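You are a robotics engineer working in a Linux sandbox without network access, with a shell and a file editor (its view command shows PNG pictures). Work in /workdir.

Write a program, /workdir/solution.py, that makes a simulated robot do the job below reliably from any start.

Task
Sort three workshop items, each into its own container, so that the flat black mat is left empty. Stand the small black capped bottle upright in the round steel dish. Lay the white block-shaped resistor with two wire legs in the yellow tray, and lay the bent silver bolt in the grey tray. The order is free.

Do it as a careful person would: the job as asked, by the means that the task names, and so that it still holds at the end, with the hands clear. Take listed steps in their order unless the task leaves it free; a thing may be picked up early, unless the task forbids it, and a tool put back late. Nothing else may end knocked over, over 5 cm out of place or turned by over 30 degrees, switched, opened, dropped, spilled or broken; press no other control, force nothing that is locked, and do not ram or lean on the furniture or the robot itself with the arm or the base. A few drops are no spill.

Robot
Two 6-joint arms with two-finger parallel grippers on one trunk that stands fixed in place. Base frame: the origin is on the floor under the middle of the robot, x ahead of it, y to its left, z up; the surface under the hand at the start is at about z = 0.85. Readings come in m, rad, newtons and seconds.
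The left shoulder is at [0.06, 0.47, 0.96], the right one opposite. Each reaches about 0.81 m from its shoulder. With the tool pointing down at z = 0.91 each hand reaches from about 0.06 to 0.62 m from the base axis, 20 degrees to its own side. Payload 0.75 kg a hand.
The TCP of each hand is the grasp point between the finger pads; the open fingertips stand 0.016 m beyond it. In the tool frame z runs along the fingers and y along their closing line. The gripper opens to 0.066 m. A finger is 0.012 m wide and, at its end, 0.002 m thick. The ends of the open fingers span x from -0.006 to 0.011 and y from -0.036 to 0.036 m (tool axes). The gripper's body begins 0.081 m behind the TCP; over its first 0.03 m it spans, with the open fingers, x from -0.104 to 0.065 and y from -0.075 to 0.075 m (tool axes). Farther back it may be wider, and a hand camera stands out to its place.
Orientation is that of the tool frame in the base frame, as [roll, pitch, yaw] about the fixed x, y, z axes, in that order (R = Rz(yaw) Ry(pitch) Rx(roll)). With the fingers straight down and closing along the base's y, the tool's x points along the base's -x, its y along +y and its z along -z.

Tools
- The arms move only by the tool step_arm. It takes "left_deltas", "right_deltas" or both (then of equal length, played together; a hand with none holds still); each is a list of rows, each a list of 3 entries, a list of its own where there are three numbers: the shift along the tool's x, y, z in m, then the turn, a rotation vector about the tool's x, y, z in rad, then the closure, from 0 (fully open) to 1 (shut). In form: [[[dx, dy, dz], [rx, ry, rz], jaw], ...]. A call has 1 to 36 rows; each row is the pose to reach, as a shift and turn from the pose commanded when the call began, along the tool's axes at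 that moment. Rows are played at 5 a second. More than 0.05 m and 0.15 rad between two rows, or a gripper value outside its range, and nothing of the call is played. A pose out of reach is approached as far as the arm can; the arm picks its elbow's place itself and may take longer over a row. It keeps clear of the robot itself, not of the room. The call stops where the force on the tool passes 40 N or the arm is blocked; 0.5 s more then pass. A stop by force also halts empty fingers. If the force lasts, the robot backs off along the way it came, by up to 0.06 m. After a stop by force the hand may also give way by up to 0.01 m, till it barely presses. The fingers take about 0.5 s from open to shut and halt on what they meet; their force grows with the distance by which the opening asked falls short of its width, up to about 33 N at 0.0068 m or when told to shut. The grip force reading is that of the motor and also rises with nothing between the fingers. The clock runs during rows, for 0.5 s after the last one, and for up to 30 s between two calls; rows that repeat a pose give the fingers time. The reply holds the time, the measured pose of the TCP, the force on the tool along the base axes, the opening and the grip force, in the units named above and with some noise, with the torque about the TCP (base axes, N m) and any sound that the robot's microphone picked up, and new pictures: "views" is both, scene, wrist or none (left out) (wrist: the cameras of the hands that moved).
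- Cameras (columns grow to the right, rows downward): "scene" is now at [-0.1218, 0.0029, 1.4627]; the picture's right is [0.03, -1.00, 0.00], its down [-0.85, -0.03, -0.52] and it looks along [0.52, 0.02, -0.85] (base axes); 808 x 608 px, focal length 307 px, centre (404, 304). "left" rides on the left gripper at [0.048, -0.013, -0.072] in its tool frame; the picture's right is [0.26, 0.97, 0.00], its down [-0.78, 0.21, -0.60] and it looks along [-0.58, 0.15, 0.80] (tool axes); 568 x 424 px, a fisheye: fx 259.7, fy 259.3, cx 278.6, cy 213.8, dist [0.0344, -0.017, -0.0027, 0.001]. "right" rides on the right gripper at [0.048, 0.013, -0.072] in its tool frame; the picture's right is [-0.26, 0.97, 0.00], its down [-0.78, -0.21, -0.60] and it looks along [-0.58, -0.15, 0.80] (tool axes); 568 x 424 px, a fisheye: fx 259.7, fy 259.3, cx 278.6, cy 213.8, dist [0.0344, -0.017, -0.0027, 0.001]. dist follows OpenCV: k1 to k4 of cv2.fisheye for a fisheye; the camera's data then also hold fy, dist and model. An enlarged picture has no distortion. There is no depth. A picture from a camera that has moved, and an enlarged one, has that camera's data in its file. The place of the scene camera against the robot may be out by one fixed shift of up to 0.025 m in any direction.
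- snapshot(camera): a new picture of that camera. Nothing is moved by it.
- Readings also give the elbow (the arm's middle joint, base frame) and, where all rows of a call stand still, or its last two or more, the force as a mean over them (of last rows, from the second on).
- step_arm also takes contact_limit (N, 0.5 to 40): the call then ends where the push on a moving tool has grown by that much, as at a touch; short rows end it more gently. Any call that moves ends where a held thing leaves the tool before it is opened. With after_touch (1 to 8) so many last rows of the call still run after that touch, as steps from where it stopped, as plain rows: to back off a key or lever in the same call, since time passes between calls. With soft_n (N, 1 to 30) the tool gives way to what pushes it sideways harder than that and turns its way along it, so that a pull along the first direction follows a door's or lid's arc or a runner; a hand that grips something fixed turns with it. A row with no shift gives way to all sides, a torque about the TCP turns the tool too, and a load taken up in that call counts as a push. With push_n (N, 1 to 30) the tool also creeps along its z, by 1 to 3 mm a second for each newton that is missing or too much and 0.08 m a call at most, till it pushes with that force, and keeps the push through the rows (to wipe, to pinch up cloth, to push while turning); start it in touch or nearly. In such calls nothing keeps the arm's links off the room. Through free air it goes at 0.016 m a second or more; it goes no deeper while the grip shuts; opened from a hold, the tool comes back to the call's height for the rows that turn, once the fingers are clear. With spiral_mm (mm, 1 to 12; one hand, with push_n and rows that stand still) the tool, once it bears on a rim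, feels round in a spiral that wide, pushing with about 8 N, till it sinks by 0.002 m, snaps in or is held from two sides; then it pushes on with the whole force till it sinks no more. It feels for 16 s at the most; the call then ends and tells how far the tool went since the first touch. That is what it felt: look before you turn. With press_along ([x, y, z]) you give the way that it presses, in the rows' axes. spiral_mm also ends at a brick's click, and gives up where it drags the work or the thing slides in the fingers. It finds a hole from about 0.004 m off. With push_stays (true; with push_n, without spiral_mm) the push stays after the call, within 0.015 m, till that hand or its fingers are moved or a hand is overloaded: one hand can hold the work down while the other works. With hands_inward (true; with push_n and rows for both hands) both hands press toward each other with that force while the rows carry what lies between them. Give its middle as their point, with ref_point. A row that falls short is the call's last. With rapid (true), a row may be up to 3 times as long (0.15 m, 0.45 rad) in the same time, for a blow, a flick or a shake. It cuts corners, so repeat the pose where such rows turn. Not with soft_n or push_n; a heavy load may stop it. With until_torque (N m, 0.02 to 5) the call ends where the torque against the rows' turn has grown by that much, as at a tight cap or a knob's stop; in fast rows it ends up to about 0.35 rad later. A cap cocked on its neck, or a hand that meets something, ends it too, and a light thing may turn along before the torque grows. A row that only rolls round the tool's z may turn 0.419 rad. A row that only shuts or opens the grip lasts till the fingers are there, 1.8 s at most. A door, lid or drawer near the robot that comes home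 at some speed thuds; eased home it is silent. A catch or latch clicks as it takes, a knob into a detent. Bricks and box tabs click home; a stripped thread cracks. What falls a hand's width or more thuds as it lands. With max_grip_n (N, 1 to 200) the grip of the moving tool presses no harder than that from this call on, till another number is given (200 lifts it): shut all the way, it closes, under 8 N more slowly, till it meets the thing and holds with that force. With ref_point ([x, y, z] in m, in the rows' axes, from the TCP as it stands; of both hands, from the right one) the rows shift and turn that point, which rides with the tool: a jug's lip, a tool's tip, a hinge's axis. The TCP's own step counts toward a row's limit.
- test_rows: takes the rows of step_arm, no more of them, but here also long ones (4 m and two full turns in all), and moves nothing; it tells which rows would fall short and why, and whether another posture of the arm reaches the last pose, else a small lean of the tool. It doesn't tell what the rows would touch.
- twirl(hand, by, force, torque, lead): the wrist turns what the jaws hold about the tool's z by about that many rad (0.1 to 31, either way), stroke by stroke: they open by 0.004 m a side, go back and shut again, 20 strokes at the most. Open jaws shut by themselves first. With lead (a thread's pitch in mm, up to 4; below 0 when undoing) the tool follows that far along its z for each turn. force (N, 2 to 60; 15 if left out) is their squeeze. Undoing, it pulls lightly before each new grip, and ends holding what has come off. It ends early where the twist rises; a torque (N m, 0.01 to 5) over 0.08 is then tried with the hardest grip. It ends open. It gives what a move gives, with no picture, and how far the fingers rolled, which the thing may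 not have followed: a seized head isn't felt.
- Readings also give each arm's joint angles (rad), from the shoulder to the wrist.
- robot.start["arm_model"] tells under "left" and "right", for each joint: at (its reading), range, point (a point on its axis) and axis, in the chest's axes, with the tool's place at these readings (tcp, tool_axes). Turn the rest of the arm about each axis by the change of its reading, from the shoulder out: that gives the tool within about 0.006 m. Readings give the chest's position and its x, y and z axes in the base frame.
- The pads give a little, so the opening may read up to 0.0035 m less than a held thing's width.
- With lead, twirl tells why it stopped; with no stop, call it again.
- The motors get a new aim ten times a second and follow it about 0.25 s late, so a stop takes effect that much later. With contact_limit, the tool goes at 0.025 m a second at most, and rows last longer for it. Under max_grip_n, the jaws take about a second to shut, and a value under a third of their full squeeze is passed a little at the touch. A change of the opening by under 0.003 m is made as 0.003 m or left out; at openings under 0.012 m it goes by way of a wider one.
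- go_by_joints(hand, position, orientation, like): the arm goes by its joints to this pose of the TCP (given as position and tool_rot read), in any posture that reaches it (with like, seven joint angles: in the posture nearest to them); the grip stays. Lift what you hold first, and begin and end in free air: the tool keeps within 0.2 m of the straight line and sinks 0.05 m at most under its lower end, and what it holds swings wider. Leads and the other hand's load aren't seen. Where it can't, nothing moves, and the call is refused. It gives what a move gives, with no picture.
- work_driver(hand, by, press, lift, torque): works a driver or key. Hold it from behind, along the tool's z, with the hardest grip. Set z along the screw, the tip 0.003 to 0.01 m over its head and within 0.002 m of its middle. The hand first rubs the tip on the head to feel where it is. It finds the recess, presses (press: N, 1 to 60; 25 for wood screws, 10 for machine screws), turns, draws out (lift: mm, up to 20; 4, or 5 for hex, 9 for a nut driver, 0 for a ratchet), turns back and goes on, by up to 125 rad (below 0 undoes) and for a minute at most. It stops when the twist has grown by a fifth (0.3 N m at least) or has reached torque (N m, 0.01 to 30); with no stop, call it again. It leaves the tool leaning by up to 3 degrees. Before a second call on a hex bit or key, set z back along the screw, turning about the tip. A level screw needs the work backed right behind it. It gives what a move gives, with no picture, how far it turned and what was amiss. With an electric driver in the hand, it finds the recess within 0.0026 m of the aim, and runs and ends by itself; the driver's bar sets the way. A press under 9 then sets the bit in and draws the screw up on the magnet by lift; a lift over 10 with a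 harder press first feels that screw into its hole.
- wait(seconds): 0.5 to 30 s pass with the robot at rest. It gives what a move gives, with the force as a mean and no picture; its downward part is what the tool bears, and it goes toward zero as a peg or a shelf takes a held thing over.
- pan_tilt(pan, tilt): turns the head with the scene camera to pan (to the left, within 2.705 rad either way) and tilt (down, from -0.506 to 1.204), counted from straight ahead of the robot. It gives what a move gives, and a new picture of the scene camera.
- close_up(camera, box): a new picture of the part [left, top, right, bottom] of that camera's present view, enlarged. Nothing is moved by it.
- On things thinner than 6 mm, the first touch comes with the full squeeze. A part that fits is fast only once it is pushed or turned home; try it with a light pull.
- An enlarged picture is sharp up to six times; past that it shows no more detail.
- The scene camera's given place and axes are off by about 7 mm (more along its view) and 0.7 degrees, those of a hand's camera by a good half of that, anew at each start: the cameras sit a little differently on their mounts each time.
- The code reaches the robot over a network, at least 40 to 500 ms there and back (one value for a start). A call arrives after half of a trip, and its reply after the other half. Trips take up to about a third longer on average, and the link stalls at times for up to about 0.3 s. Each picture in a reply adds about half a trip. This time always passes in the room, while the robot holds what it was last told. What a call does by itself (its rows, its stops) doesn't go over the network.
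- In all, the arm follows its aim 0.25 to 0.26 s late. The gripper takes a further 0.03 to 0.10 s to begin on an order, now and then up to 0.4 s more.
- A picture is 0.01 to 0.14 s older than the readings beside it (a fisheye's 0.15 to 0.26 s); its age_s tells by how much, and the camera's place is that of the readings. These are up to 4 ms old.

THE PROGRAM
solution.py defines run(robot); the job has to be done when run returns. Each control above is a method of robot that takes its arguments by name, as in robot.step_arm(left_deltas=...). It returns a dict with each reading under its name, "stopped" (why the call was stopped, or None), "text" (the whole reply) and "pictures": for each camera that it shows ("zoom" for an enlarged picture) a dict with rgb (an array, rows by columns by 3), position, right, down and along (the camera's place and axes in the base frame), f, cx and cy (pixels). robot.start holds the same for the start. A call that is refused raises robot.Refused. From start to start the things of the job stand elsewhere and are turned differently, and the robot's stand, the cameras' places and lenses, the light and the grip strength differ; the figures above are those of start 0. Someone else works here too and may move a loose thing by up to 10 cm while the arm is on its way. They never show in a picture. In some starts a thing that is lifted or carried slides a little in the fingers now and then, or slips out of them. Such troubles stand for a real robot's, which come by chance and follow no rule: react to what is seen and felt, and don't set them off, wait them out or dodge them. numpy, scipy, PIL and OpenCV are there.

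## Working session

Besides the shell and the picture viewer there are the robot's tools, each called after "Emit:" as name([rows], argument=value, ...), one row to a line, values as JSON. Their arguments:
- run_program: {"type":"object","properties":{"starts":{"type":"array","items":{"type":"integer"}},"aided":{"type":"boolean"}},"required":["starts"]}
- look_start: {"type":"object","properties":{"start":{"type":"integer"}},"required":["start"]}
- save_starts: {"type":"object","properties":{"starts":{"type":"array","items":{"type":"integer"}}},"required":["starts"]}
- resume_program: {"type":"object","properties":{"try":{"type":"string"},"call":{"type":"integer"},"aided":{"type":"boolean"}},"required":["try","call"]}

Start 0 reads:
time_s: 0.0
left_position: [0.3381, 0.2469, 1.0672]
left_tool_rot: [3.133, -0.009, 3.14]
left_wrist_force: [0.4, 0.1, -0.7]
left_ft_torque: [-0.06, -0.06, 0.03]
left_opening: 0.066
left_grip_force: 0.1
left_joint angles: [0.677, -0.002, 0.0, 1.55, -0.002, 1.606, 0.675]
left_elbow: [0.1062, 0.433, 1.2599]
right_position: [0.2851, -0.0534, 1.0655]
right_tool_rot: [-3.13, -0.007, -3.14]
right_wrist_force: [0.4, 1.0, 0.5]
right_ft_torque: [0.04, -0.02, -0.01]
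right_opening: 0.066
right_grip_force: 0.1
right_joint angles: [1.075, 0.443, 0.0, 0.927, 0.002, 1.787, 1.073]
right_elbow: [0.147, -0.3091, 1.2049]
chest position: [0.0, -0.0001, 0.9601]
chest axes: [[1.0, -0.0002, 0.0], [0.0002, 1.0, 0.0], [0.0, 0.0, 1.0]]
head pan, tilt: [0.033, 1.025]
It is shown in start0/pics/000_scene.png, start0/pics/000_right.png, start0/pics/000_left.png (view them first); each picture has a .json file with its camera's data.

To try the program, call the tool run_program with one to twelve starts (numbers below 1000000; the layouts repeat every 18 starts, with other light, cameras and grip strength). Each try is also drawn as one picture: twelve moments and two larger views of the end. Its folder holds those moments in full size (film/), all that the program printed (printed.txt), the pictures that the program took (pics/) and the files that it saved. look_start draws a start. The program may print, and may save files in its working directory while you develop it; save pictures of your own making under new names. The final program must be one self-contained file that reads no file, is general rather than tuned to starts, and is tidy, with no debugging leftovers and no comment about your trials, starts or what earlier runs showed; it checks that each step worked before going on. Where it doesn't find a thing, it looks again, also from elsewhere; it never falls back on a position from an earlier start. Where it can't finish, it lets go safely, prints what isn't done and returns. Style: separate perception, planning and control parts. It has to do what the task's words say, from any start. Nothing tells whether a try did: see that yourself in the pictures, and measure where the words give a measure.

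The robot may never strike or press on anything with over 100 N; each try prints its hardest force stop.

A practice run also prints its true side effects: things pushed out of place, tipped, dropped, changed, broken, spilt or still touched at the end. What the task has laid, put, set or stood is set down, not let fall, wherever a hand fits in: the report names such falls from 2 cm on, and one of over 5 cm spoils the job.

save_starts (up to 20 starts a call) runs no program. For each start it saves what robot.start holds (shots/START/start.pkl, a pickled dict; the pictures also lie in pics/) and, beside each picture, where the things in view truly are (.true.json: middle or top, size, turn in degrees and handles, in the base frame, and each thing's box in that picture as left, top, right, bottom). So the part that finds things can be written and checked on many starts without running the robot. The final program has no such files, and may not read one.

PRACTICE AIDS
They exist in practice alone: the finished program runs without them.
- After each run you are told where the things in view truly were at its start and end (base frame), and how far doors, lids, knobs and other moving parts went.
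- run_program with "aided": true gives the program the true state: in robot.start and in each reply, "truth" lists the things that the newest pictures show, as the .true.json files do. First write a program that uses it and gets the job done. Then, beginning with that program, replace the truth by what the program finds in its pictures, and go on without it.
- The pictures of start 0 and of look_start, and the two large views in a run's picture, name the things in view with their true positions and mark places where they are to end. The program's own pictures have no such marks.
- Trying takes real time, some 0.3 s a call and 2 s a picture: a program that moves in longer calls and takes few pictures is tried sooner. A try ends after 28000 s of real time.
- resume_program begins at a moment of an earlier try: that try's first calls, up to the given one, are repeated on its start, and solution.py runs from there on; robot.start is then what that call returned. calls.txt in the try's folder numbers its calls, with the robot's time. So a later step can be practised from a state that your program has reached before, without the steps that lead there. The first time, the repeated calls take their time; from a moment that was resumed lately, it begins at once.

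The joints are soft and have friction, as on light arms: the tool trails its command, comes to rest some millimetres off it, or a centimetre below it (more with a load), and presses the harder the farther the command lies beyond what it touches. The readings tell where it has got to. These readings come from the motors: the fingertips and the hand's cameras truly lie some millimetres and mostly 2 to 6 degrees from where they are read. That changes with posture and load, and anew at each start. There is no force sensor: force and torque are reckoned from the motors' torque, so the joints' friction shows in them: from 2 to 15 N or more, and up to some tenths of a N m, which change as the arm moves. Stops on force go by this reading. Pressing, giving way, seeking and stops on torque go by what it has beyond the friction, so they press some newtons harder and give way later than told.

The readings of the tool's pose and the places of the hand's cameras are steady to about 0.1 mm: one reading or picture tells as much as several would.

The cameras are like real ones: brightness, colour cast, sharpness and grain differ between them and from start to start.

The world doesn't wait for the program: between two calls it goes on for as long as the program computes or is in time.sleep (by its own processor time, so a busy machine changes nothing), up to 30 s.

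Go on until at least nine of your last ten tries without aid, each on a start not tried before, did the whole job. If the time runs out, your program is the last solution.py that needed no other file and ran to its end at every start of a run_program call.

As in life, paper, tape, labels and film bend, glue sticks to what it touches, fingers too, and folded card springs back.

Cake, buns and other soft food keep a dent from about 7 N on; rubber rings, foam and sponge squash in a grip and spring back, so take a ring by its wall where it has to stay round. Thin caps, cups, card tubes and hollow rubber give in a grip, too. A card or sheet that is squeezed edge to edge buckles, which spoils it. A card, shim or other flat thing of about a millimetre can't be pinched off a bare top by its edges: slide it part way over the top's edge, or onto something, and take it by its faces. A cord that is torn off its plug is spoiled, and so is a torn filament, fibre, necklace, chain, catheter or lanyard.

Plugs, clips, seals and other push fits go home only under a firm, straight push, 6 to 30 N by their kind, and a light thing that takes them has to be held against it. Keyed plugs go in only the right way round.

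```bash
cd /workdir; ls -laR . | head -50; cat start0/pics/*.json; nproc; free -g; python3 -V; python3 -c "import cv2, scipy, numpy; print(cv2.__version__, scipy.__version__, numpy.__version__)"; pip list 2>/dev/null
```

```text
.:
total 16
drwxr-xr-x  4 agent agent 4096 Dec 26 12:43 .
drwxr-xr-x 22 root  root  4096 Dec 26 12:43 ..
drwxr-xr-x  2 agent agent 4096 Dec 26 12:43 pics
drwxr-xr-x  3 agent agent 4096 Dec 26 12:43 start0

./pics:
total 8
drwxr-xr-x 2 agent agent 4096 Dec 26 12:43 .
drwxr-xr-x 4 agent agent 4096 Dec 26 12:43 ..

./start0:
total 12
drwxr-xr-x 3 agent agent 4096 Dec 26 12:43 .
drwxr-xr-x 4 agent agent 4096 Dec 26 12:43 ..
drwxr-xr-x 2 agent agent 4096 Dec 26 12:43 pics

./start0/pics:
total 1568
drwxr-xr-x 2 agent agent   4096 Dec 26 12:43 .
drwxr-xr-x 3 agent agent   4096 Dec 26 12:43 ..
-rw-r--r-- 1 agent agent    272 Jan  1  1970 000_left.json
-rw-r--r-- 1 agent agent 441279 Jan  1  1970 000_left.png
-rw-r--r-- 1 agent agent    274 Jan  1  1970 000_right.json
-rw-r--r-- 1 agent agent 421353 Jan  1  1970 000_right.png
-rw-r--r-- 1 agent agent    198 Jan  1  1970 000_scene.json
-rw-r--r-- 1 agent agent 718411 Jan  1  1970 000_scene.png
{"position": [0.2902, 0.2334, 1.1411], "right": [-0.2553, 0.9668, 0.0092], "down": [0.781, 0.2005, 0.5914], "along": [0.5699, 0.1582, -0.8063], "f": 259.7, "cx": 278.6, "cy": 213.8, "fy": 259.3, "dist": [0.0344, -0.017, -0.0027, 0.001], "model": "fisheye", "age_s": 0.193}{"position": [0.236, -0.0403, 1.1375], "right": [0.2544, 0.967, -0.0159], "down": [0.7809, -0.1957, 0.5933], "along": [0.5706, -0.1633, -0.8048], "f": 259.7, "cx": 278.6, "cy": 213.8, "fy": 259.3, "dist": [0.0344, -0.017, -0.0027, 0.001], "model": "fisheye", "age_s": 0.184}{"position": [-0.1218, 0.0029, 1.4627], "right": [0.0331, -0.9995, 0.0], "down":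 [-0.8544, -0.0283, -0.5188], "along": [0.5185, 0.0172, -0.8549], "f": 306.9, "cx": 404.0, "cy": 304.0, "age_s": 0.04}2
               total        used        free      shared  buff/cache   available
Mem:               3           0           3           0           0           3
Swap:              0           0           0
Python 3.13.15
4.12.0 1.16.1 2.3.5
```

View /workdir/start0/pics/000_scene.png

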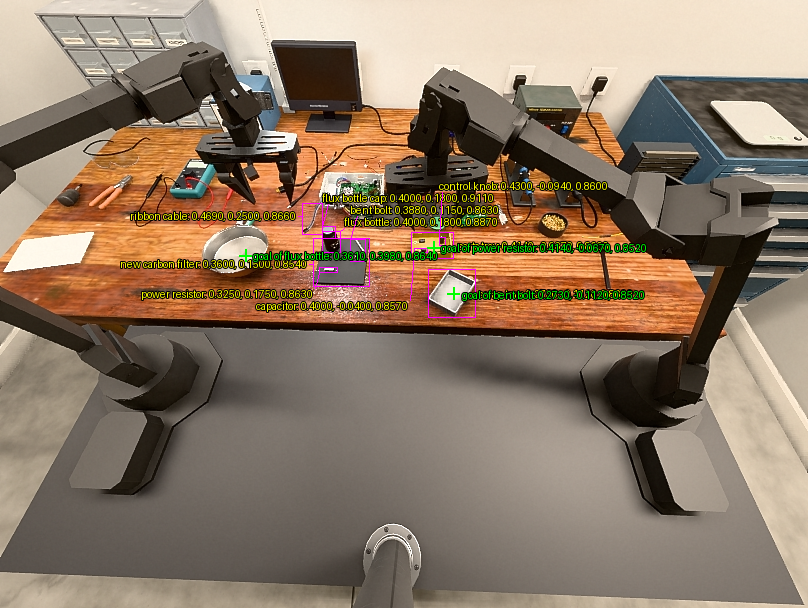

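View /workdir/start0/pics/000_right.png

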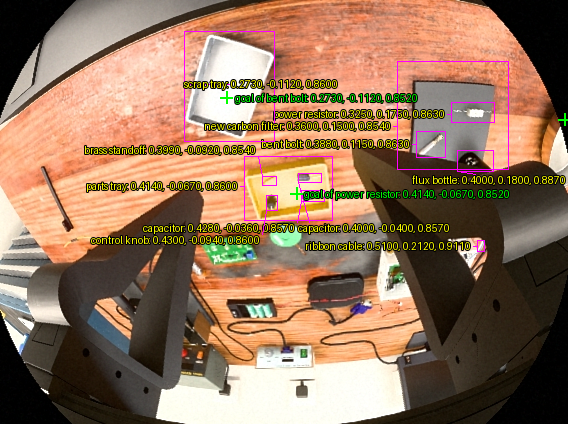

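View /workdir/start0/pics/000_left.png

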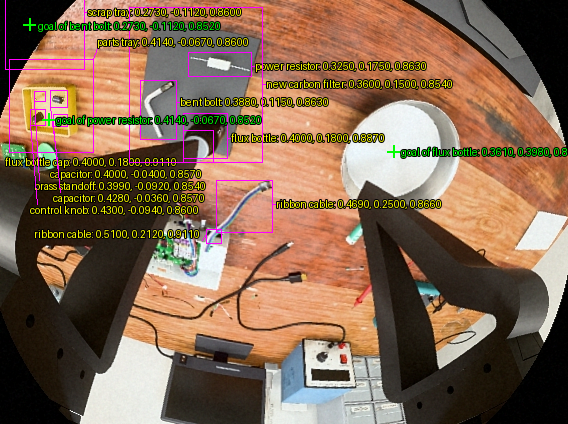

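Emit:
save_starts(starts=[0,1,2,3,4,5,6,7,8,9,10,11,12,13,14,15,16,17])

```text
shots/0: start.pkl, pics/000_scene.true.json, pics/000_right.true.json, pics/000_left.true.json
shots/1: start.pkl, pics/000_scene.true.json, pics/000_right.true.json, pics/000_left.true.json
shots/2: start.pkl, pics/000_scene.true.json, pics/000_right.true.json, pics/000_left.true.json
shots/3: start.pkl, pics/000_scene.true.json, pics/000_right.true.json, pics/000_left.true.json
shots/4: start.pkl, pics/000_scene.true.json, pics/000_right.true.json, pics/000_left.true.json
shots/5: start.pkl, pics/000_scene.true.json, pics/000_right.true.json, pics/000_left.true.json
shots/6: start.pkl, pics/000_scene.true.json, pics/000_right.true.json, pics/000_left.true.json
shots/7: start.pkl, pics/000_scene.true.json, pics/000_right.true.json, pics/000_left.true.json
shots/8: start.pkl, pics/000_scene.true.json, pics/000_right.true.json, pics/000_left.true.json
shots/9: start.pkl, pics/000_scene.true.json, pics/000_right.true.json, pics/000_left.true.json
shots/10: start.pkl, pics/000_scene.true.json, pics/000_right.true.json, pics/000_left.true.json
shots/11: start.pkl, pics/000_scene.true.json, pics/000_right.true.json, pics/000_left.true.json
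shots/12: start.pkl, pics/000_scene.true.json, pics/000_right.true.json, pics/000_left.true.json
shots/13: start.pkl, pics/000_scene.true.json, pics/000_right.true.json, pics/000_left.true.json
shots/14: start.pkl, pics/000_scene.true.json, pics/000_right.true.json, pics/000_left.true.json
shots/15: start.pkl, pics/000_scene.true.json, pics/000_right.true.json, pics/000_left.true.json
shots/16: start.pkl, pics/000_scene.true.json, pics/000_right.true.json, pics/000_left.true.json
shots/17: start.pkl, pics/000_scene.true.json, pics/000_right.true.json, pics/000_left.true.json
```

```bash
cd /workdir; ls -la shots/0 shots/0/pics; cat shots/0/pics/000_scene.true.json; echo; python3 -c "
import pickle
s=pickle.load(open('shots/0/start.pkl','rb'))
for k,v in s.items():
    if k=='pictures':
        for c,p in v.items(): print(c,{a:(b if a!='rgb' else b.shape) for a,b in p.items()})
    else: print(k,':',v)
"
```

```text
shots/0:
total 2868
drwxr-xr-x  3 agent agent    4096 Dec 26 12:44 .
drwxr-xr-x 20 agent agent    4096 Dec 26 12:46 ..
drwxr-xr-x  2 agent agent    4096 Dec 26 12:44 pics
-rw-r--r--  1 agent agent 2923721 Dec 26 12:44 start.pkl

shots/0/pics:
total 1588
drwxr-xr-x 2 agent agent   4096 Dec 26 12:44 .
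drwxr-xr-x 3 agent agent   4096 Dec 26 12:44 ..
-rw-r--r-- 1 agent agent    272 Jan  1  1970 000_left.json
-rw-r--r-- 1 agent agent 435512 Jan  1  1970 000_left.png
-rw-r--r-- 1 agent agent   2567 Jan  1  1970 000_left.true.json
-rw-r--r-- 1 agent agent    274 Jan  1  1970 000_right.json
-rw-r--r-- 1 agent agent 419693 Jan  1  1970 000_right.png
-rw-r--r-- 1 agent agent   2530 Jan  1  1970 000_right.true.json
-rw-r--r-- 1 agent agent    198 Jan  1  1970 000_scene.json
-rw-r--r-- 1 agent agent 729322 Jan  1  1970 000_scene.png
-rw-r--r-- 1 agent agent   2503 Jan  1  1970 000_scene.true.json
{"time_s": 0.0, "things": [{"name": "flux bottle", "centre": [0.4, 0.18, 0.887], "size": [0.036, 0.036, 0.056], "yaw": -90.0, "tilt": 0, "foot_top_z": [0.859, 0.914], "box": [322, 231, 340, 252]}, {"name": "dish", "top": [0.361, 0.398, 0.864], "size": [0.094, 0.094], "yaw": -83.0}, {"name": "power resistor", "centre": [0.325, 0.175, 0.863], "size": [0.065, 0.009, 0.009], "yaw": -90.0, "tilt": 0, "foot_top_z": [0.859, 0.868], "box": [319, 267, 337, 272]}, {"name": "parts tray", "top": [0.414, -0.067, 0.852], "size": [0.092, 0.062], "yaw": -87.0}, {"name": "bent bolt", "centre": [0.388, 0.115, 0.863], "size": [0.038, 0.075, 0.011], "yaw": 81.0, "tilt": 0, "foot_top_z": [0.857, 0.868], "box": [350, 239, 365, 261]}, {"name": "scrap tray", "top": [0.273, -0.112, 0.852], "size": [0.092, 0.062], "yaw": -31.0}, {"name": "flux bottle cap", "centre": [0.4, 0.18, 0.911], "size": [0.028, 0.027, 0.014], "yaw": -90.0, "tilt": 0, "foot_top_z": [0.904, 0.918], "box": [322, 226, 335, 238]}, {"name": "scrap tray", "centre": [0.273, -0.112, 0.86], "size": [0.1, 0.07, 0.02], "yaw": -31.0, "tilt": 0, "foot_top_z": [0.85, 0.87], "box": [428, 269, 475, 317]}, {"name": "new carbon filter", "centre": [0.36, 0.15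, 0.854], "size": [0.118, 0.14, 0.009], "yaw": -90.0, "tilt": 0, "foot_top_z": [0.85, 0.859], "box": [313, 238, 369, 286]}, {"name": "capacitor", "centre": [0.4, -0.04, 0.857], "size": [0.032, 0.01, 0.01], "yaw": -95.0, "tilt": 2, "foot_top_z": [0.852, 0.862], "box": [414, 248, 427, 252]}, {"name": "ribbon cable", "centre": [0.51, 0.212, 0.911], "moves": "turns", "axis": [0.16, -0.02, 0.99], "pivot": [0.521, 0.209, 0.913], "now": -0.0, "shut_open": [0.0, 40.0]}, {"name": "brass standoff", "centre": [0.399, -0.092, 0.854], "size": [0.021, 0.006, 0.005], "yaw": -67.0, "tilt": 0, "foot_top_z": [0.852, 0.857]}, {"name": "ribbon cable", "centre": [0.469, 0.25, 0.866], "moves": "turns", "axis": [0.72, 0.7, 0.0], "pivot": [0.502, 0.218, 0.907], "now": -0.0, "shut_open": [0.0, 40.0], "box": [302, 203, 322, 234]}, {"name": "parts tray", "centre": [0.414, -0.067, 0.86], "size": [0.1, 0.07, 0.02], "yaw": -87.0, "tilt": 0, "foot_top_z": [0.85, 0.87], "box": [411, 232, 453, 258]}, {"name": "capacitor", "centre": [0.428, -0.036, 0.857], "size": [0.032, 0.01, 0.01], "yaw": -82.0, "tilt": 2, "foot_top_z": [0.852, 0.862]}, {"name": "control knob", "centre": [0.43, -0.094, 0.86], "size": [0.015, 0.015, 0.016], "yaw": -87.0, "tilt": 0, "foot_top_z": [0.852, 0.868], "box": [439, 237, 445, 245]}]}
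stopped : None
text : time_s: 0.0
left_position: [0.3381, 0.2469, 1.0672]
left_tool_rot: [3.133, -0.009, 3.14]
left_wrist_force: [0.4, 0.1, -0.7]
left_ft_torque: [-0.06, -0.06, 0.03]
left_opening: 0.066
left_grip_force: 0.1
left_joint angles: [0.677, -0.002, 0.0, 1.55, -0.002, 1.606, 0.675]
left_elbow: [0.1062, 0.433, 1.2599]
right_position: [0.2851, -0.0534, 1.0655]
right_tool_rot: [-3.13, -0.007, -3.14]
right_wrist_force: [0.4, 1.0, 0.5]
right_ft_torque: [0.04, -0.02, -0.01]
right_opening: 0.066
right_grip_force: 0.1
right_joint angles: [1.075, 0.443, 0.0, 0.927, 0.002, 1.787, 1.073]
right_elbow: [0.147, -0.3091, 1.2049]
chest position: [0.0, -0.0001, 0.9601]
chest axes: [[1.0, -0.0002, 0.0], [0.0002, 1.0, 0.0], [0.0, 0.0, 1.0]]
head pan, tilt: [0.033, 1.025]
time_s : 0.0
left_position : [0.3381, 0.2469, 1.0672]
left_tool_rot : [3.133, -0.009, 3.14]
left_wrist_force : [0.4, 0.1, -0.7]
left_ft_torque : [-0.06, -0.06, 0.03]
left_opening : 0.066
left_grip_force : 0.1
left_joint angles : [0.677, -0.002, 0.0, 1.55, -0.002, 1.606, 0.675]
left_elbow : [0.1062, 0.433, 1.2599]
right_position : [0.2851, -0.0534, 1.0655]
right_tool_rot : [-3.13, -0.007, -3.14]
right_wrist_force : [0.4, 1.0, 0.5]
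right_ft_torque : [0.04, -0.02, -0.01]
right_opening : 0.066
right_grip_force : 0.1
right_joint angles : [1.075, 0.443, 0.0, 0.927, 0.002, 1.787, 1.073]
right_elbow : [0.147, -0.3091, 1.2049]
chest position : [0.0, -0.0001, 0.9601]
chest axes : [[1.0, -0.0002, 0.0], [0.0002, 1.0, 0.0], [0.0, 0.0, 1.0]]
head pan, tilt : [0.033, 1.025]
scene {'position': array([-0.1218,  0.0029,  1.4627]), 'right': array([ 0.0331, -0.9995,  0.    ]), 'down': array([-0.8544, -0.0283, -0.5188]), 'along': array([ 0.5185,  0.0172, -0.8549]), 'f': 306.9, 'cx': 404.0, 'cy': 304.0, 'age_s': 0.04, 'rgb': (608, 808, 3)}
right {'position': array([ 0.236 , -0.0403,  1.1375]), 'right': array([ 0.2544,  0.967 , -0.0159]), 'down': array([ 0.7809, -0.1957,  0.5933]), 'along': array([ 0.5706, -0.1633, -0.8048]), 'f': 259.7, 'cx': 278.6, 'cy': 213.8, 'fy': 259.3, 'dist': array([ 0.0344, -0.017 , -0.0027,  0.001 ]), 'model': 'fisheye', 'age_s': 0.184, 'rgb': (424, 568, 3)}
left {'position': array([0.2902, 0.2334, 1.1411]), 'right': array([-0.2553,  0.9668,  0.0092]), 'down': array([0.781 , 0.2005, 0.5914]), 'along': array([ 0.5699,  0.1582, -0.8063]), 'f': 259.7, 'cx': 278.6, 'cy': 213.8, 'fy': 259.3, 'dist': array([ 0.0344, -0.017 , -0.0027,  0.001 ]), 'model': 'fisheye', 'age_s': 0.193, 'rgb': (424, 568, 3)}
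arm_model : {'left': {'at': [0.67649, -0.00175, 0.0, 1.55003, -0.00105, 1.6057, 0.67474], 'range': [[-3.05433, 3.05433], [-1.81514, 1.22173], [0.0, 0.0], [0.03491, 3.10669], [-3.05433, 3.05433], [-1.8326, 2.19911], [-3.05433, 3.05433]], 'point': [[0.06, 0.47, -0.048], [0.06, 0.47, 0.0], [0.06, 0.47, 0.0], [0.106, 0.4331, 0.3001], [0.2619, 0.3079, 0.3046], [0.3399, 0.2453, 0.3069], [0.339, 0.2462, 0.2021]], 'axis': [[0.0, 0.0, -1.0], [0.626, 0.7798, 0.0], [0.0, 0.0, 0.0], [0.626, 0.7798, 0.0], [-0.7796, 0.6259, -0.0226], [0.626, 0.7798, 0.0011], [0.009, -0.0086, 0.9999]], 'slides': [False, False, False, False, False, False, False], 'tcp': [0.3382, 0.247, 0.1072], 'tool_axes': [[-1.0, 0.0008, 0.0082], [0.0008, 1.0, 0.0086], [-0.0082, 0.0086, -0.9999]]}, 'right': {'at': [1.07512, 0.44366, 0.0, 0.9266, 0.00122, 1.78652, 1.0732], 'range': [[-3.05433, 3.05433], [-1.81514, 1.22173], [0.0, 0.0], [0.03491, 3.10669], [-3.05433, 3.05433], [-1.8326, 2.19911], [-3.05433, 3.05433]], 'point': [[0.06, -0.47, -0.0481], [0.06, -0.47, 0.0], [0.06, -0.47, 0.0], [0.1468, -0.3094, 0.2454], [0.24, -0.137, 0.2852], [0.2866, -0.0508, 0.3051], [0.2858, -0.0521, 0.2004]], 'axis': [[0.0, 0.0, 1.0], [-0.8797, 0.4756, 0.0], [0.0, 0.0, 0.0], [-0.8797, 0.4756, 0.0], [0.4661, 0.862, 0.1991], [-0.8798, 0.4754, 0.0013], [-0.0084, -0.0129, -0.9999]], 'slides': [False, False, False, False, False, False, False], 'tcp': [0.285, -0.0534, 0.1054], 'tool_axes': [[-1.0, -0.0013, 0.0076], [-0.0014, 0.9999, -0.0129], [-0.0076, -0.0129, -0.9999]]}}
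```

```bash
cd /workdir; cat > tab.py <<'E'
import pickle, json, sys
for i in range(18):
    s=pickle.load(open(f'shots/{i}/start.pkl','rb'))
    th={}
    for c in ['scene','left','right']:
        for t in json.load(open(f'shots/{i}/pics/000_{c}.true.json'))['things']:
            key=t['name']+('_top' if 'top' in t else '')
            th.setdefault(key,t)
    print('---',i,'L',s['left_position'],s['left_tool_rot'],'R',s['right_position'],s['right_tool_rot'],s['head pan, tilt'], s['pictures']['scene']['position'], s['pictures']['scene']['f'], s['chest position'])
    for k in ['new carbon filter','flux bottle','flux bottle cap','power resistor','bent bolt','dish_top','dish','parts tray','scrap tray']:
        if k in th:
            t=th[k]; print('   ',k,t.get('centre',t.get('top')),t['size'],t['yaw'],t.get('tilt'),t.get('foot_top_z'))
    print('    others',[k for k in th if k not in ['new carbon filter','flux bottle','flux bottle cap','power resistor','bent bolt','dish_top','dish','parts tray','scrap tray']])
E
python3 tab.py
python3 -c "
from PIL import Image
for g in range(3):
    W=Image.new('RGB',(808*2,380*3))
    for j in range(6):
        im=Image.open(f'shots/{g*6+j}/pics/000_scene.png').crop((0,0,808,380))
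        W.paste(im,((j%2)*808,(j//2)*380))
    W.save(f'/tmp/m{g}.png')
"
```

```text
--- 0 L [0.3381, 0.2469, 1.0672] [3.133, -0.009, 3.14] R [0.2851, -0.0534, 1.0655] [-3.13, -0.007, -3.14] [0.033, 1.025] [-0.1218  0.0029  1.4627] 306.9 [0.0, -0.0001, 0.9601]
    new carbon filter [0.36, 0.15, 0.854] [0.118, 0.14, 0.009] -90.0 0 [0.85, 0.859]
    flux bottle [0.4, 0.18, 0.887] [0.036, 0.036, 0.056] -90.0 0 [0.859, 0.914]
    flux bottle cap [0.4, 0.18, 0.911] [0.028, 0.027, 0.014] -90.0 0 [0.904, 0.918]
    power resistor [0.325, 0.175, 0.863] [0.065, 0.009, 0.009] -90.0 0 [0.859, 0.868]
    bent bolt [0.388, 0.115, 0.863] [0.038, 0.075, 0.011] 81.0 0 [0.857, 0.868]
    dish_top [0.361, 0.398, 0.864] [0.094, 0.094] -83.0 None None
    parts tray [0.414, -0.067, 0.86] [0.1, 0.07, 0.02] -87.0 0 [0.85, 0.87]
    scrap tray [0.273, -0.112, 0.86] [0.1, 0.07, 0.02] -31.0 0 [0.85, 0.87]
    others ['parts tray_top', 'scrap tray_top', 'capacitor', 'ribbon cable', 'brass standoff', 'control knob']
--- 1 L [0.2856, 0.0511, 1.0651] [3.133, -0.009, 3.138] R [0.286, -0.2091, 1.1435] [-3.134, -0.005, 3.141] [-0.026, 1.061] [-0.1251 -0.002   1.4597] 389.0 [0.0001, 0.0001, 0.9601]
    new carbon filter [0.36, 0.0, 0.854] [0.118, 0.14, 0.009] -90.0 0 [0.85, 0.859]
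    flux bottle [0.4, 0.03, 0.887] [0.036, 0.036, 0.056] -90.0 0 [0.859, 0.914]
    flux bottle cap [0.4, 0.03, 0.911] [0.028, 0.027, 0.014] -90.0 0 [0.904, 0.918]
    power resistor [0.309, -0.025, 0.863] [0.065, 0.009, 0.009] 78.0 0 [0.859, 0.868]
    bent bolt [0.384, -0.03, 0.863] [0.038, 0.075, 0.011] 109.0 0 [0.857, 0.868]
    dish_top [0.338, 0.227, 0.864] [0.094, 0.094] -79.0 None None
    parts tray [0.397, -0.223, 0.86] [0.1, 0.07, 0.02] -103.0 0 [0.85, 0.87]
    scrap tray [0.294, -0.272, 0.86] [0.1, 0.07, 0.02] 92.0 0 [0.85, 0.87]
    others ['parts tray_top', 'scrap tray_top', 'steel parts dish', 'ribbon cable', 'brass standoff', 'capacitor', 'control knob']
--- 2 L [0.2855, 0.0513, 1.0654] [3.129, -0.007, 3.138] R [0.2791, -0.2179, 1.1611] [-3.135, -0.007, 3.142] [-0.216, 0.864] [-0.1104 -0.0211  1.4775] 350.6 [0.0001, 0.0, 0.96]
    new carbon filter [0.41, -0.05, 0.854] [0.118, 0.14, 0.009] -90.0 0 [0.85, 0.859]
    flux bottle [0.45, -0.02, 0.887] [0.036, 0.036, 0.056] -90.0 0 [0.859, 0.914]
    flux bottle cap [0.45, -0.02, 0.911] [0.028, 0.027, 0.014] -90.0 0 [0.904, 0.918]
    power resistor [0.387, -0.034, 0.863] [0.065, 0.009, 0.009] 164.0 0 [0.859, 0.868]
    bent bolt [0.4, -0.085, 0.863] [0.038, 0.075, 0.011] -90.0 0 [0.857, 0.868]
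    dish_top [0.36, 0.136, 0.864] [0.094, 0.094] 40.0 None None
    parts tray [0.348, -0.193, 0.86] [0.1, 0.07, 0.02] -104.0 0 [0.85, 0.87]
    others ['parts tray_top', 'scrap tray_top', 'steel parts dish', 'ribbon cable', 'brass standoff', 'control knob', 'capacitor']
--- 3 L [0.3003, 0.1883, 1.0965] [3.133, -0.007, 3.14] R [0.2823, -0.0652, 1.0655] [-3.129, -0.005, 3.141] [0.328, 0.909] [-0.1166  0.0309  1.4732] 308.8 [-0.0001, 0.0, 0.96]
    new carbon filter [0.41, 0.1, 0.854] [0.118, 0.14, 0.009] -90.0 0 [0.85, 0.859]
    flux bottle [0.45, 0.13, 0.887] [0.036, 0.036, 0.056] -90.0 0 [0.859, 0.914]
    flux bottle cap [0.45, 0.13, 0.911] [0.028, 0.027, 0.014] -90.0 0 [0.904, 0.918]
    power resistor [0.367, 0.135, 0.863] [0.065, 0.009, 0.009] -81.0 0 [0.859, 0.868]
    bent bolt [0.4, 0.065, 0.863] [0.038, 0.075, 0.011] -90.0 0 [0.857, 0.868]
    dish_top [0.391, 0.34, 0.864] [0.094, 0.094] 92.0 None None
    parts tray [0.459, -0.018, 0.86] [0.1, 0.07, 0.02] 7.0 0 [0.85, 0.87]
    scrap tray [0.329, -0.09, 0.86] [0.1, 0.07, 0.02] -25.0 0 [0.85, 0.87]
    others ['parts tray_top', 'scrap tray_top', 'capacitor', 'steel parts dish', 'control knob', 'ribbon cable']
--- 4 L [0.3659, 0.6679, 1.0507] [-3.124, -0.031, -3.141] R [0.2939, -0.1979, 1.1244] [-3.133, -0.005, -3.141] [-0.04, 0.834] [-0.1059 -0.004   1.4805] 358.2 [-0.0001, 0.0, 0.9601]
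    new carbon filter [0.46, -0.05, 0.854] [0.118, 0.14, 0.009] -90.0 0 [0.85, 0.859]
    flux bottle [0.5, -0.02, 0.887] [0.036, 0.036, 0.056] -90.0 0 [0.859, 0.914]
    flux bottle cap [0.5, -0.02, 0.911] [0.028, 0.027, 0.014] -90.0 0 [0.904, 0.918]
    power resistor [0.425, -0.025, 0.863] [0.065, 0.009, 0.009] -90.0 0 [0.859, 0.868]
    bent bolt [0.45, -0.085, 0.863] [0.038, 0.075, 0.011] -90.0 0 [0.857, 0.868]
    dish_top [0.427, 0.204, 0.864] [0.094, 0.094] -87.0 None None
    parts tray [0.502, -0.242, 0.86] [0.1, 0.07, 0.02] 82.0 0 [0.85, 0.87]
    scrap tray [0.39, -0.306, 0.86] [0.1, 0.07, 0.02] -62.0 0 [0.85, 0.87]
    others ['parts tray_top', 'scrap tray_top', 'case lid', 'control knob', 'capacitor', 'stubby screwdriver', 'small pliers']
--- 5 L [0.2899, 0.2037, 1.1352] [3.133, -0.007, 3.14] R [0.2816, -0.0689, 1.0661] [-3.131, -0.005, 3.141] [0.079, 1.03] [-0.1224  0.0067  1.4622] 410.2 [-0.0001, 0.0001, 0.96]
    new carbon filter [0.36, 0.05, 0.854] [0.118, 0.14, 0.009] -90.0 0 [0.85, 0.859]
    flux bottle [0.4, 0.08, 0.887] [0.036, 0.036, 0.056] -90.0 0 [0.859, 0.914]
    flux bottle cap [0.4, 0.08, 0.911] [0.028, 0.027, 0.014] -90.0 0 [0.904, 0.918]
    power resistor [0.312, 0.078, 0.863] [0.065, 0.009, 0.009] -33.0 0 [0.859, 0.868]
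    bent bolt [0.35, 0.015, 0.863] [0.038, 0.075, 0.011] -90.0 0 [0.857, 0.868]
    dish_top [0.311, 0.338, 0.864] [0.094, 0.094] 88.0 None None
    parts tray [0.434, -0.072, 0.86] [0.1, 0.07, 0.02] 173.0 0 [0.85, 0.87]
    scrap tray [0.287, -0.092, 0.86] [0.1, 0.07, 0.02] 102.0 0 [0.85, 0.87]
    others ['parts tray_top', 'scrap tray_top', 'control knob', 'brass standoff', 'capacitor', 'steel parts dish', 'desoldering braid']
--- 6 L [0.363, 0.6718, 1.0543] [-3.121, -0.03, -3.14] R [0.3337, -0.2529, 1.0677] [-3.135, -0.007, 3.138] [0.168, 0.967] [-0.1177  0.0151  1.4679] 334.9 [-0.0001, -0.0001, 0.9599]
    new carbon filter [0.46, -0.05, 0.854] [0.118, 0.14, 0.009] -90.0 0 [0.85, 0.859]
    flux bottle [0.5, -0.02, 0.887] [0.036, 0.036, 0.056] -90.0 0 [0.859, 0.914]
    flux bottle cap [0.5, -0.02, 0.911] [0.028, 0.027, 0.014] -90.0 0 [0.904, 0.918]
    power resistor [0.397, -0.017, 0.863] [0.065, 0.009, 0.009] 100.0 0 [0.859, 0.868]
    bent bolt [0.45, -0.085, 0.863] [0.038, 0.075, 0.011] -90.0 0 [0.857, 0.868]
    dish_top [0.438, 0.215, 0.864] [0.094, 0.094] 158.0 None None
    parts tray [0.51, -0.23, 0.86] [0.1, 0.07, 0.02] -90.0 0 [0.85, 0.87]
    scrap tray [0.403, -0.301, 0.86] [0.1, 0.07, 0.02] -15.0 0 [0.85, 0.87]
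    others ['parts tray_top', 'scrap tray_top', 'case lid', 'brass standoff', 'capacitor', 'control knob', 'desoldering braid']
--- 7 L [0.3656, 0.3059, 1.0673] [3.136, -0.009, 3.14] R [0.29, -0.0106, 1.0648] [-3.129, -0.007, -3.14] [0.412, 1.082] [-0.1337  0.032   1.458 ] 304.4 [-0.0, 0.0, 0.9599]
    flux bottle [0.45, 0.18, 0.887] [0.036, 0.036, 0.056] -90.0 0 [0.859, 0.914]
    flux bottle cap [0.45, 0.18, 0.911] [0.028, 0.027, 0.014] -90.0 0 [0.904, 0.918]
    power resistor [0.354, 0.164, 0.863] [0.065, 0.009, 0.009] -63.0 0 [0.859, 0.868]
    bent bolt [0.441, 0.116, 0.863] [0.038, 0.075, 0.011] -76.0 0 [0.857, 0.868]
    dish_top [0.32, 0.4, 0.864] [0.094, 0.094] 176.0 None None
    parts tray [0.411, 0.012, 0.86] [0.1, 0.07, 0.02] 78.0 0 [0.85, 0.87]
    scrap tray [0.29, 0.022, 0.86] [0.1, 0.07, 0.02] 158.0 0 [0.85, 0.87]
    others ['parts tray_top', 'scrap tray_top', 'steel parts dish', 'capacitor', 'control knob', 'ribbon cable', 'brass standoff']
--- 8 L [0.3961, 0.2879, 1.0676] [3.137, -0.009, 3.142] R [0.2895, -0.0177, 1.0654] [-3.128, -0.005, -3.14] [0.34, 0.82] [-0.1106  0.0342  1.482 ] 357.4 [-0.0, 0.0001, 0.9599]
    new carbon filter [0.36, 0.15, 0.854] [0.118, 0.14, 0.009] -90.0 0 [0.85, 0.859]
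    flux bottle [0.4, 0.18, 0.887] [0.036, 0.036, 0.056] -90.0 0 [0.859, 0.914]
    flux bottle cap [0.4, 0.18, 0.911] [0.028, 0.027, 0.014] -90.0 0 [0.904, 0.918]
    power resistor [0.325, 0.175, 0.863] [0.065, 0.009, 0.009] -90.0 0 [0.859, 0.868]
    bent bolt [0.35, 0.115, 0.863] [0.038, 0.075, 0.011] -90.0 0 [0.857, 0.868]
    dish_top [0.288, 0.382, 0.864] [0.094, 0.094] 99.0 None None
    parts tray [0.338, -0.153, 0.86] [0.1, 0.07, 0.02] -43.0 0 [0.85, 0.87]
    scrap tray [0.374, -0.01, 0.86] [0.1, 0.07, 0.02] -118.0 0 [0.85, 0.87]
    others ['parts tray_top', 'scrap tray_top', 'ribbon cable', 'capacitor', 'steel parts dish', 'battery']
--- 9 L [0.3293, 0.715, 1.055] [-3.117, -0.026, -3.14] R [0.2702, -0.1057, 1.0985] [-3.131, -0.005, 3.141] [-0.12, 1.033] [-0.123  -0.0101  1.462 ] 375.7 [-0.0, 0.0001, 0.9601]
    new carbon filter [0.41, 0.05, 0.854] [0.118, 0.14, 0.009] -90.0 0 [0.85, 0.859]
    flux bottle [0.45, 0.08, 0.887] [0.036, 0.036, 0.056] -90.0 0 [0.859, 0.914]
    flux bottle cap [0.45, 0.08, 0.911] [0.028, 0.027, 0.014] -90.0 0 [0.904, 0.918]
    power resistor [0.384, 0.087, 0.863] [0.065, 0.009, 0.009] 139.0 0 [0.859, 0.868]
    bent bolt [0.4, 0.015, 0.863] [0.038, 0.075, 0.011] -90.0 0 [0.857, 0.868]
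    dish_top [0.344, 0.213, 0.864] [0.094, 0.094] -166.0 None None
    parts tray [0.461, -0.187, 0.86] [0.1, 0.07, 0.02] 95.0 0 [0.85, 0.87]
    scrap tray [0.305, -0.232, 0.86] [0.1, 0.07, 0.02] -34.0 0 [0.85, 0.87]
    others ['parts tray_top', 'scrap tray_top', 'case lid', 'control knob', 'capacitor', 'probe lead', 'stubby screwdriver']
--- 10 L [0.2861, 0.0473, 1.0653] [3.131, -0.007, 3.14] R [0.2975, -0.1927, 1.0938] [-3.136, -0.005, -3.141] [-0.182, 1.129] [-0.133  -0.0135  1.4543] 324.6 [-0.0001, -0.0, 0.96]
    new carbon filter [0.36, -0.05, 0.854] [0.118, 0.14, 0.009] -90.0 0 [0.85, 0.859]
    flux bottle [0.4, -0.02, 0.887] [0.036, 0.036, 0.056] -90.0 0 [0.859, 0.914]
    flux bottle cap [0.4, -0.02, 0.911] [0.028, 0.027, 0.014] -90.0 0 [0.904, 0.918]
    power resistor [0.325, -0.025, 0.863] [0.065, 0.009, 0.009] -90.0 0 [0.859, 0.868]
    bent bolt [0.35, -0.085, 0.863] [0.038, 0.075, 0.011] -90.0 0 [0.857, 0.868]
    dish_top [0.298, 0.195, 0.864] [0.094, 0.094] 147.0 None None
    parts tray [0.413, -0.21, 0.86] [0.1, 0.07, 0.02] 92.0 0 [0.85, 0.87]
    others ['parts tray_top', 'scrap tray_top', 'steel parts dish', 'control knob', 'capacitor', 'ribbon cable', 'brass standoff']
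--- 11 L [0.2875, 0.0421, 1.0652] [3.128, -0.007, 3.14] R [0.402, -0.2978, 1.0671] [-3.138, -0.009, 3.141] [-0.131, 1.084] [-0.1279 -0.0104  1.4579] 341.9 [0.0, -0.0002, 0.96]
    new carbon filter [0.36, -0.05, 0.854] [0.118, 0.14, 0.009] -90.0 0 [0.85, 0.859]
    flux bottle [0.4, -0.02, 0.887] [0.036, 0.036, 0.056] -90.0 0 [0.859, 0.914]
    flux bottle cap [0.4, -0.02, 0.911] [0.028, 0.027, 0.014] -90.0 0 [0.904, 0.918]
    power resistor [0.32, -0.02, 0.863] [0.065, 0.009, 0.009] -53.0 0 [0.859, 0.868]
    bent bolt [0.35, -0.085, 0.863] [0.038, 0.075, 0.011] -90.0 0 [0.857, 0.868]
    dish_top [0.299, 0.181, 0.864] [0.094, 0.094] -22.0 None None
    parts tray [0.395, -0.19, 0.86] [0.1, 0.07, 0.02] 81.0 0 [0.85, 0.87]
    scrap tray [0.378, -0.328, 0.86] [0.1, 0.07, 0.02] 29.0 0 [0.85, 0.87]
    others ['parts tray_top', 'scrap tray_top', 'capacitor', 'desoldering braid', 'brass standoff', 'control knob', 'steel parts dish']
--- 12 L [0.286, 0.0498, 1.065] [3.128, -0.009, 3.14] R [0.2928, -0.1999, 1.1303] [-3.136, -0.005, -3.14] [-0.391, 0.873] [-0.1161 -0.0375  1.4767] 301.1 [-0.0, -0.0001, 0.9603]
    new carbon filter [0.36, -0.05, 0.854] [0.118, 0.14, 0.009] -90.0 0 [0.85, 0.859]
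    flux bottle [0.4, -0.02, 0.887] [0.036, 0.036, 0.056] -90.0 0 [0.859, 0.914]
    flux bottle cap [0.4, -0.02, 0.911] [0.028, 0.027, 0.014] -90.0 0 [0.904, 0.918]
    power resistor [0.33, -0.021, 0.863] [0.065, 0.009, 0.009] -131.0 0 [0.859, 0.868]
    bent bolt [0.35, -0.085, 0.863] [0.038, 0.075, 0.011] -90.0 0 [0.857, 0.868]
    dish_top [0.309, 0.121, 0.864] [0.094, 0.094] -93.0 None None
    parts tray [0.416, -0.178, 0.86] [0.1, 0.07, 0.02] -13.0 0 [0.85, 0.87]
    scrap tray [0.274, -0.293, 0.86] [0.1, 0.07, 0.02] -4.0 0 [0.85, 0.87]
    others ['parts tray_top', 'scrap tray_top', 'steel parts dish', 'ribbon cable', 'capacitor', 'brass standoff']
--- 13 L [0.2789, 0.0786, 1.0661] [3.133, -0.007, 3.138] R [0.3145, -0.1637, 1.109] [-3.133, -0.005, -3.142] [0.002, 0.764] [-1.0090e-01  1.0000e-04  1.4877e+00] 408.5 [-0.0001, -0.0001, 0.9601]
    new carbon filter [0.41, 0.0, 0.854] [0.118, 0.14, 0.009] -90.0 0 [0.85, 0.859]
    flux bottle [0.45, 0.03, 0.887] [0.036, 0.036, 0.056] -90.0 0 [0.859, 0.914]
    flux bottle cap [0.45, 0.03, 0.911] [0.028, 0.027, 0.014] -90.0 0 [0.904, 0.918]
    power resistor [0.37, 0.029, 0.863] [0.065, 0.009, 0.009] -137.0 0 [0.859, 0.868]
    bent bolt [0.4, -0.035, 0.863] [0.038, 0.075, 0.011] -90.0 0 [0.857, 0.868]
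    dish_top [0.377, 0.162, 0.864] [0.094, 0.094] 6.0 None None
    parts tray [0.358, -0.149, 0.86] [0.1, 0.07, 0.02] 14.0 0 [0.85, 0.87]
    scrap tray [0.313, -0.264, 0.86] [0.1, 0.07, 0.02] -152.0 0 [0.85, 0.87]
    others ['parts tray_top', 'scrap tray_top', 'steel parts dish', 'capacitor', 'control knob', 'brass standoff', 'ribbon cable']
--- 14 L [0.3209, 0.151, 1.067] [3.133, -0.007, -3.142] R [0.3067, -0.1772, 1.0664] [-3.131, -0.009, -3.14] [-0.035, 0.717] [-0.0978 -0.0037  1.4928] 394.8 [0.0001, 0.0002, 0.96]
    new carbon filter [0.46, 0.0, 0.854] [0.118, 0.14, 0.009] -90.0 0 [0.85, 0.859]
    flux bottle [0.5, 0.03, 0.887] [0.036, 0.036, 0.056] -90.0 0 [0.859, 0.914]
    flux bottle cap [0.5, 0.03, 0.911] [0.028, 0.027, 0.014] -90.0 0 [0.904, 0.918]
    power resistor [0.413, -0.015, 0.863] [0.065, 0.009, 0.009] 68.0 0 [0.859, 0.868]
    bent bolt [0.485, -0.025, 0.863] [0.038, 0.075, 0.011] -86.0 0 [0.857, 0.868]
    dish_top [0.407, 0.28, 0.864] [0.094, 0.094] 32.0 None None
    parts tray [0.463, -0.122, 0.86] [0.1, 0.07, 0.02] 170.0 0 [0.85, 0.87]
    scrap tray [0.379, -0.233, 0.86] [0.1, 0.07, 0.02] -26.0 0 [0.85, 0.87]
    others ['parts tray_top', 'scrap tray_top', 'control knob', 'steel parts dish', 'brass standoff', 'capacitor', 'ribbon cable']
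--- 15 L [0.2832, 0.0641, 1.091] [3.129, -0.007, 3.14] R [0.3278, -0.2609, 1.1221] [-3.137, -0.005, -3.141] [-0.452, 0.956] [-0.1249 -0.0398  1.4687] 305.0 [-0.0, -0.0002, 0.9602]
    new carbon filter [0.46, -0.05, 0.854] [0.118, 0.14, 0.009] -90.0 0 [0.85, 0.859]
    flux bottle [0.5, -0.02, 0.887] [0.036, 0.036, 0.056] -90.0 0 [0.859, 0.914]
    flux bottle cap [0.5, -0.02, 0.911] [0.028, 0.027, 0.014] -90.0 0 [0.904, 0.918]
    power resistor [0.414, -0.03, 0.863] [0.065, 0.009, 0.009] -152.0 0 [0.859, 0.868]
    bent bolt [0.45, -0.085, 0.863] [0.038, 0.075, 0.011] -90.0 0 [0.857, 0.868]
    dish_top [0.378, 0.112, 0.864] [0.094, 0.094] -5.0 None None
    parts tray [0.503, -0.181, 0.86] [0.1, 0.07, 0.02] -80.0 0 [0.85, 0.87]
    scrap tray [0.384, -0.299, 0.86] [0.1, 0.07, 0.02] -126.0 0 [0.85, 0.87]
    others ['parts tray_top', 'scrap tray_top', 'steel parts dish', 'capacitor', 'control knob', 'ribbon cable']
--- 16 L [0.2843, 0.0558, 1.0653] [3.129, -0.007, 3.14] R [0.3095, -0.1728, 1.1135] [-3.134, -0.007, 3.141] [-0.103, 0.703] [-0.0975 -0.0114  1.4944] 332.4 [-0.0, -0.0001, 0.9602]
    new carbon filter [0.41, -0.05, 0.854] [0.118, 0.14, 0.009] -90.0 0 [0.85, 0.859]
    flux bottle [0.45, -0.02, 0.887] [0.036, 0.036, 0.056] -90.0 0 [0.859, 0.914]
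    flux bottle cap [0.45, -0.02, 0.911] [0.028, 0.027, 0.014] -90.0 0 [0.904, 0.918]
    power resistor [0.383, -0.029, 0.863] [0.065, 0.009, 0.009] 0.0 0 [0.859, 0.868]
    bent bolt [0.4, -0.085, 0.863] [0.038, 0.075, 0.011] -90.0 0 [0.857, 0.868]
    dish_top [0.411, 0.232, 0.864] [0.094, 0.094] -88.0 None None
    parts tray [0.46, -0.23, 0.86] [0.1, 0.07, 0.02] -90.0 0 [0.85, 0.87]
    scrap tray [0.348, -0.342, 0.86] [0.1, 0.07, 0.02] -178.0 0 [0.85, 0.87]
    others ['parts tray_top', 'scrap tray_top', 'capacitor', 'steel parts dish', 'ribbon cable', 'control knob']
--- 17 L [0.2838, 0.0608, 1.0654] [3.129, -0.007, -3.141] R [0.2736, -0.2263, 1.1637] [-3.131, -0.005, -3.138] [-0.051, 1.035] [-0.1227 -0.0044  1.4619] 311.4 [-0.0001, 0.0002, 0.96]
    new carbon filter [0.36, -0.05, 0.854] [0.118, 0.14, 0.009] -90.0 0 [0.85, 0.859]
    flux bottle [0.4, -0.02, 0.887] [0.036, 0.036, 0.056] -90.0 0 [0.859, 0.914]
    flux bottle cap [0.4, -0.02, 0.911] [0.028, 0.027, 0.014] -90.0 0 [0.904, 0.918]
    power resistor [0.325, -0.025, 0.863] [0.065, 0.009, 0.009] -90.0 0 [0.859, 0.868]
    bent bolt [0.35, -0.085, 0.863] [0.038, 0.075, 0.011] -90.0 0 [0.857, 0.868]
    dish_top [0.299, 0.215, 0.864] [0.094, 0.094] -34.0 None None
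    scrap tray [0.235, -0.331, 0.86] [0.1, 0.07, 0.02] 167.0 0 [0.85, 0.87]
    others ['parts tray_top', 'scrap tray_top', 'steel parts dish', 'ribbon cable', 'battery', 'control knob', 'output board']
```

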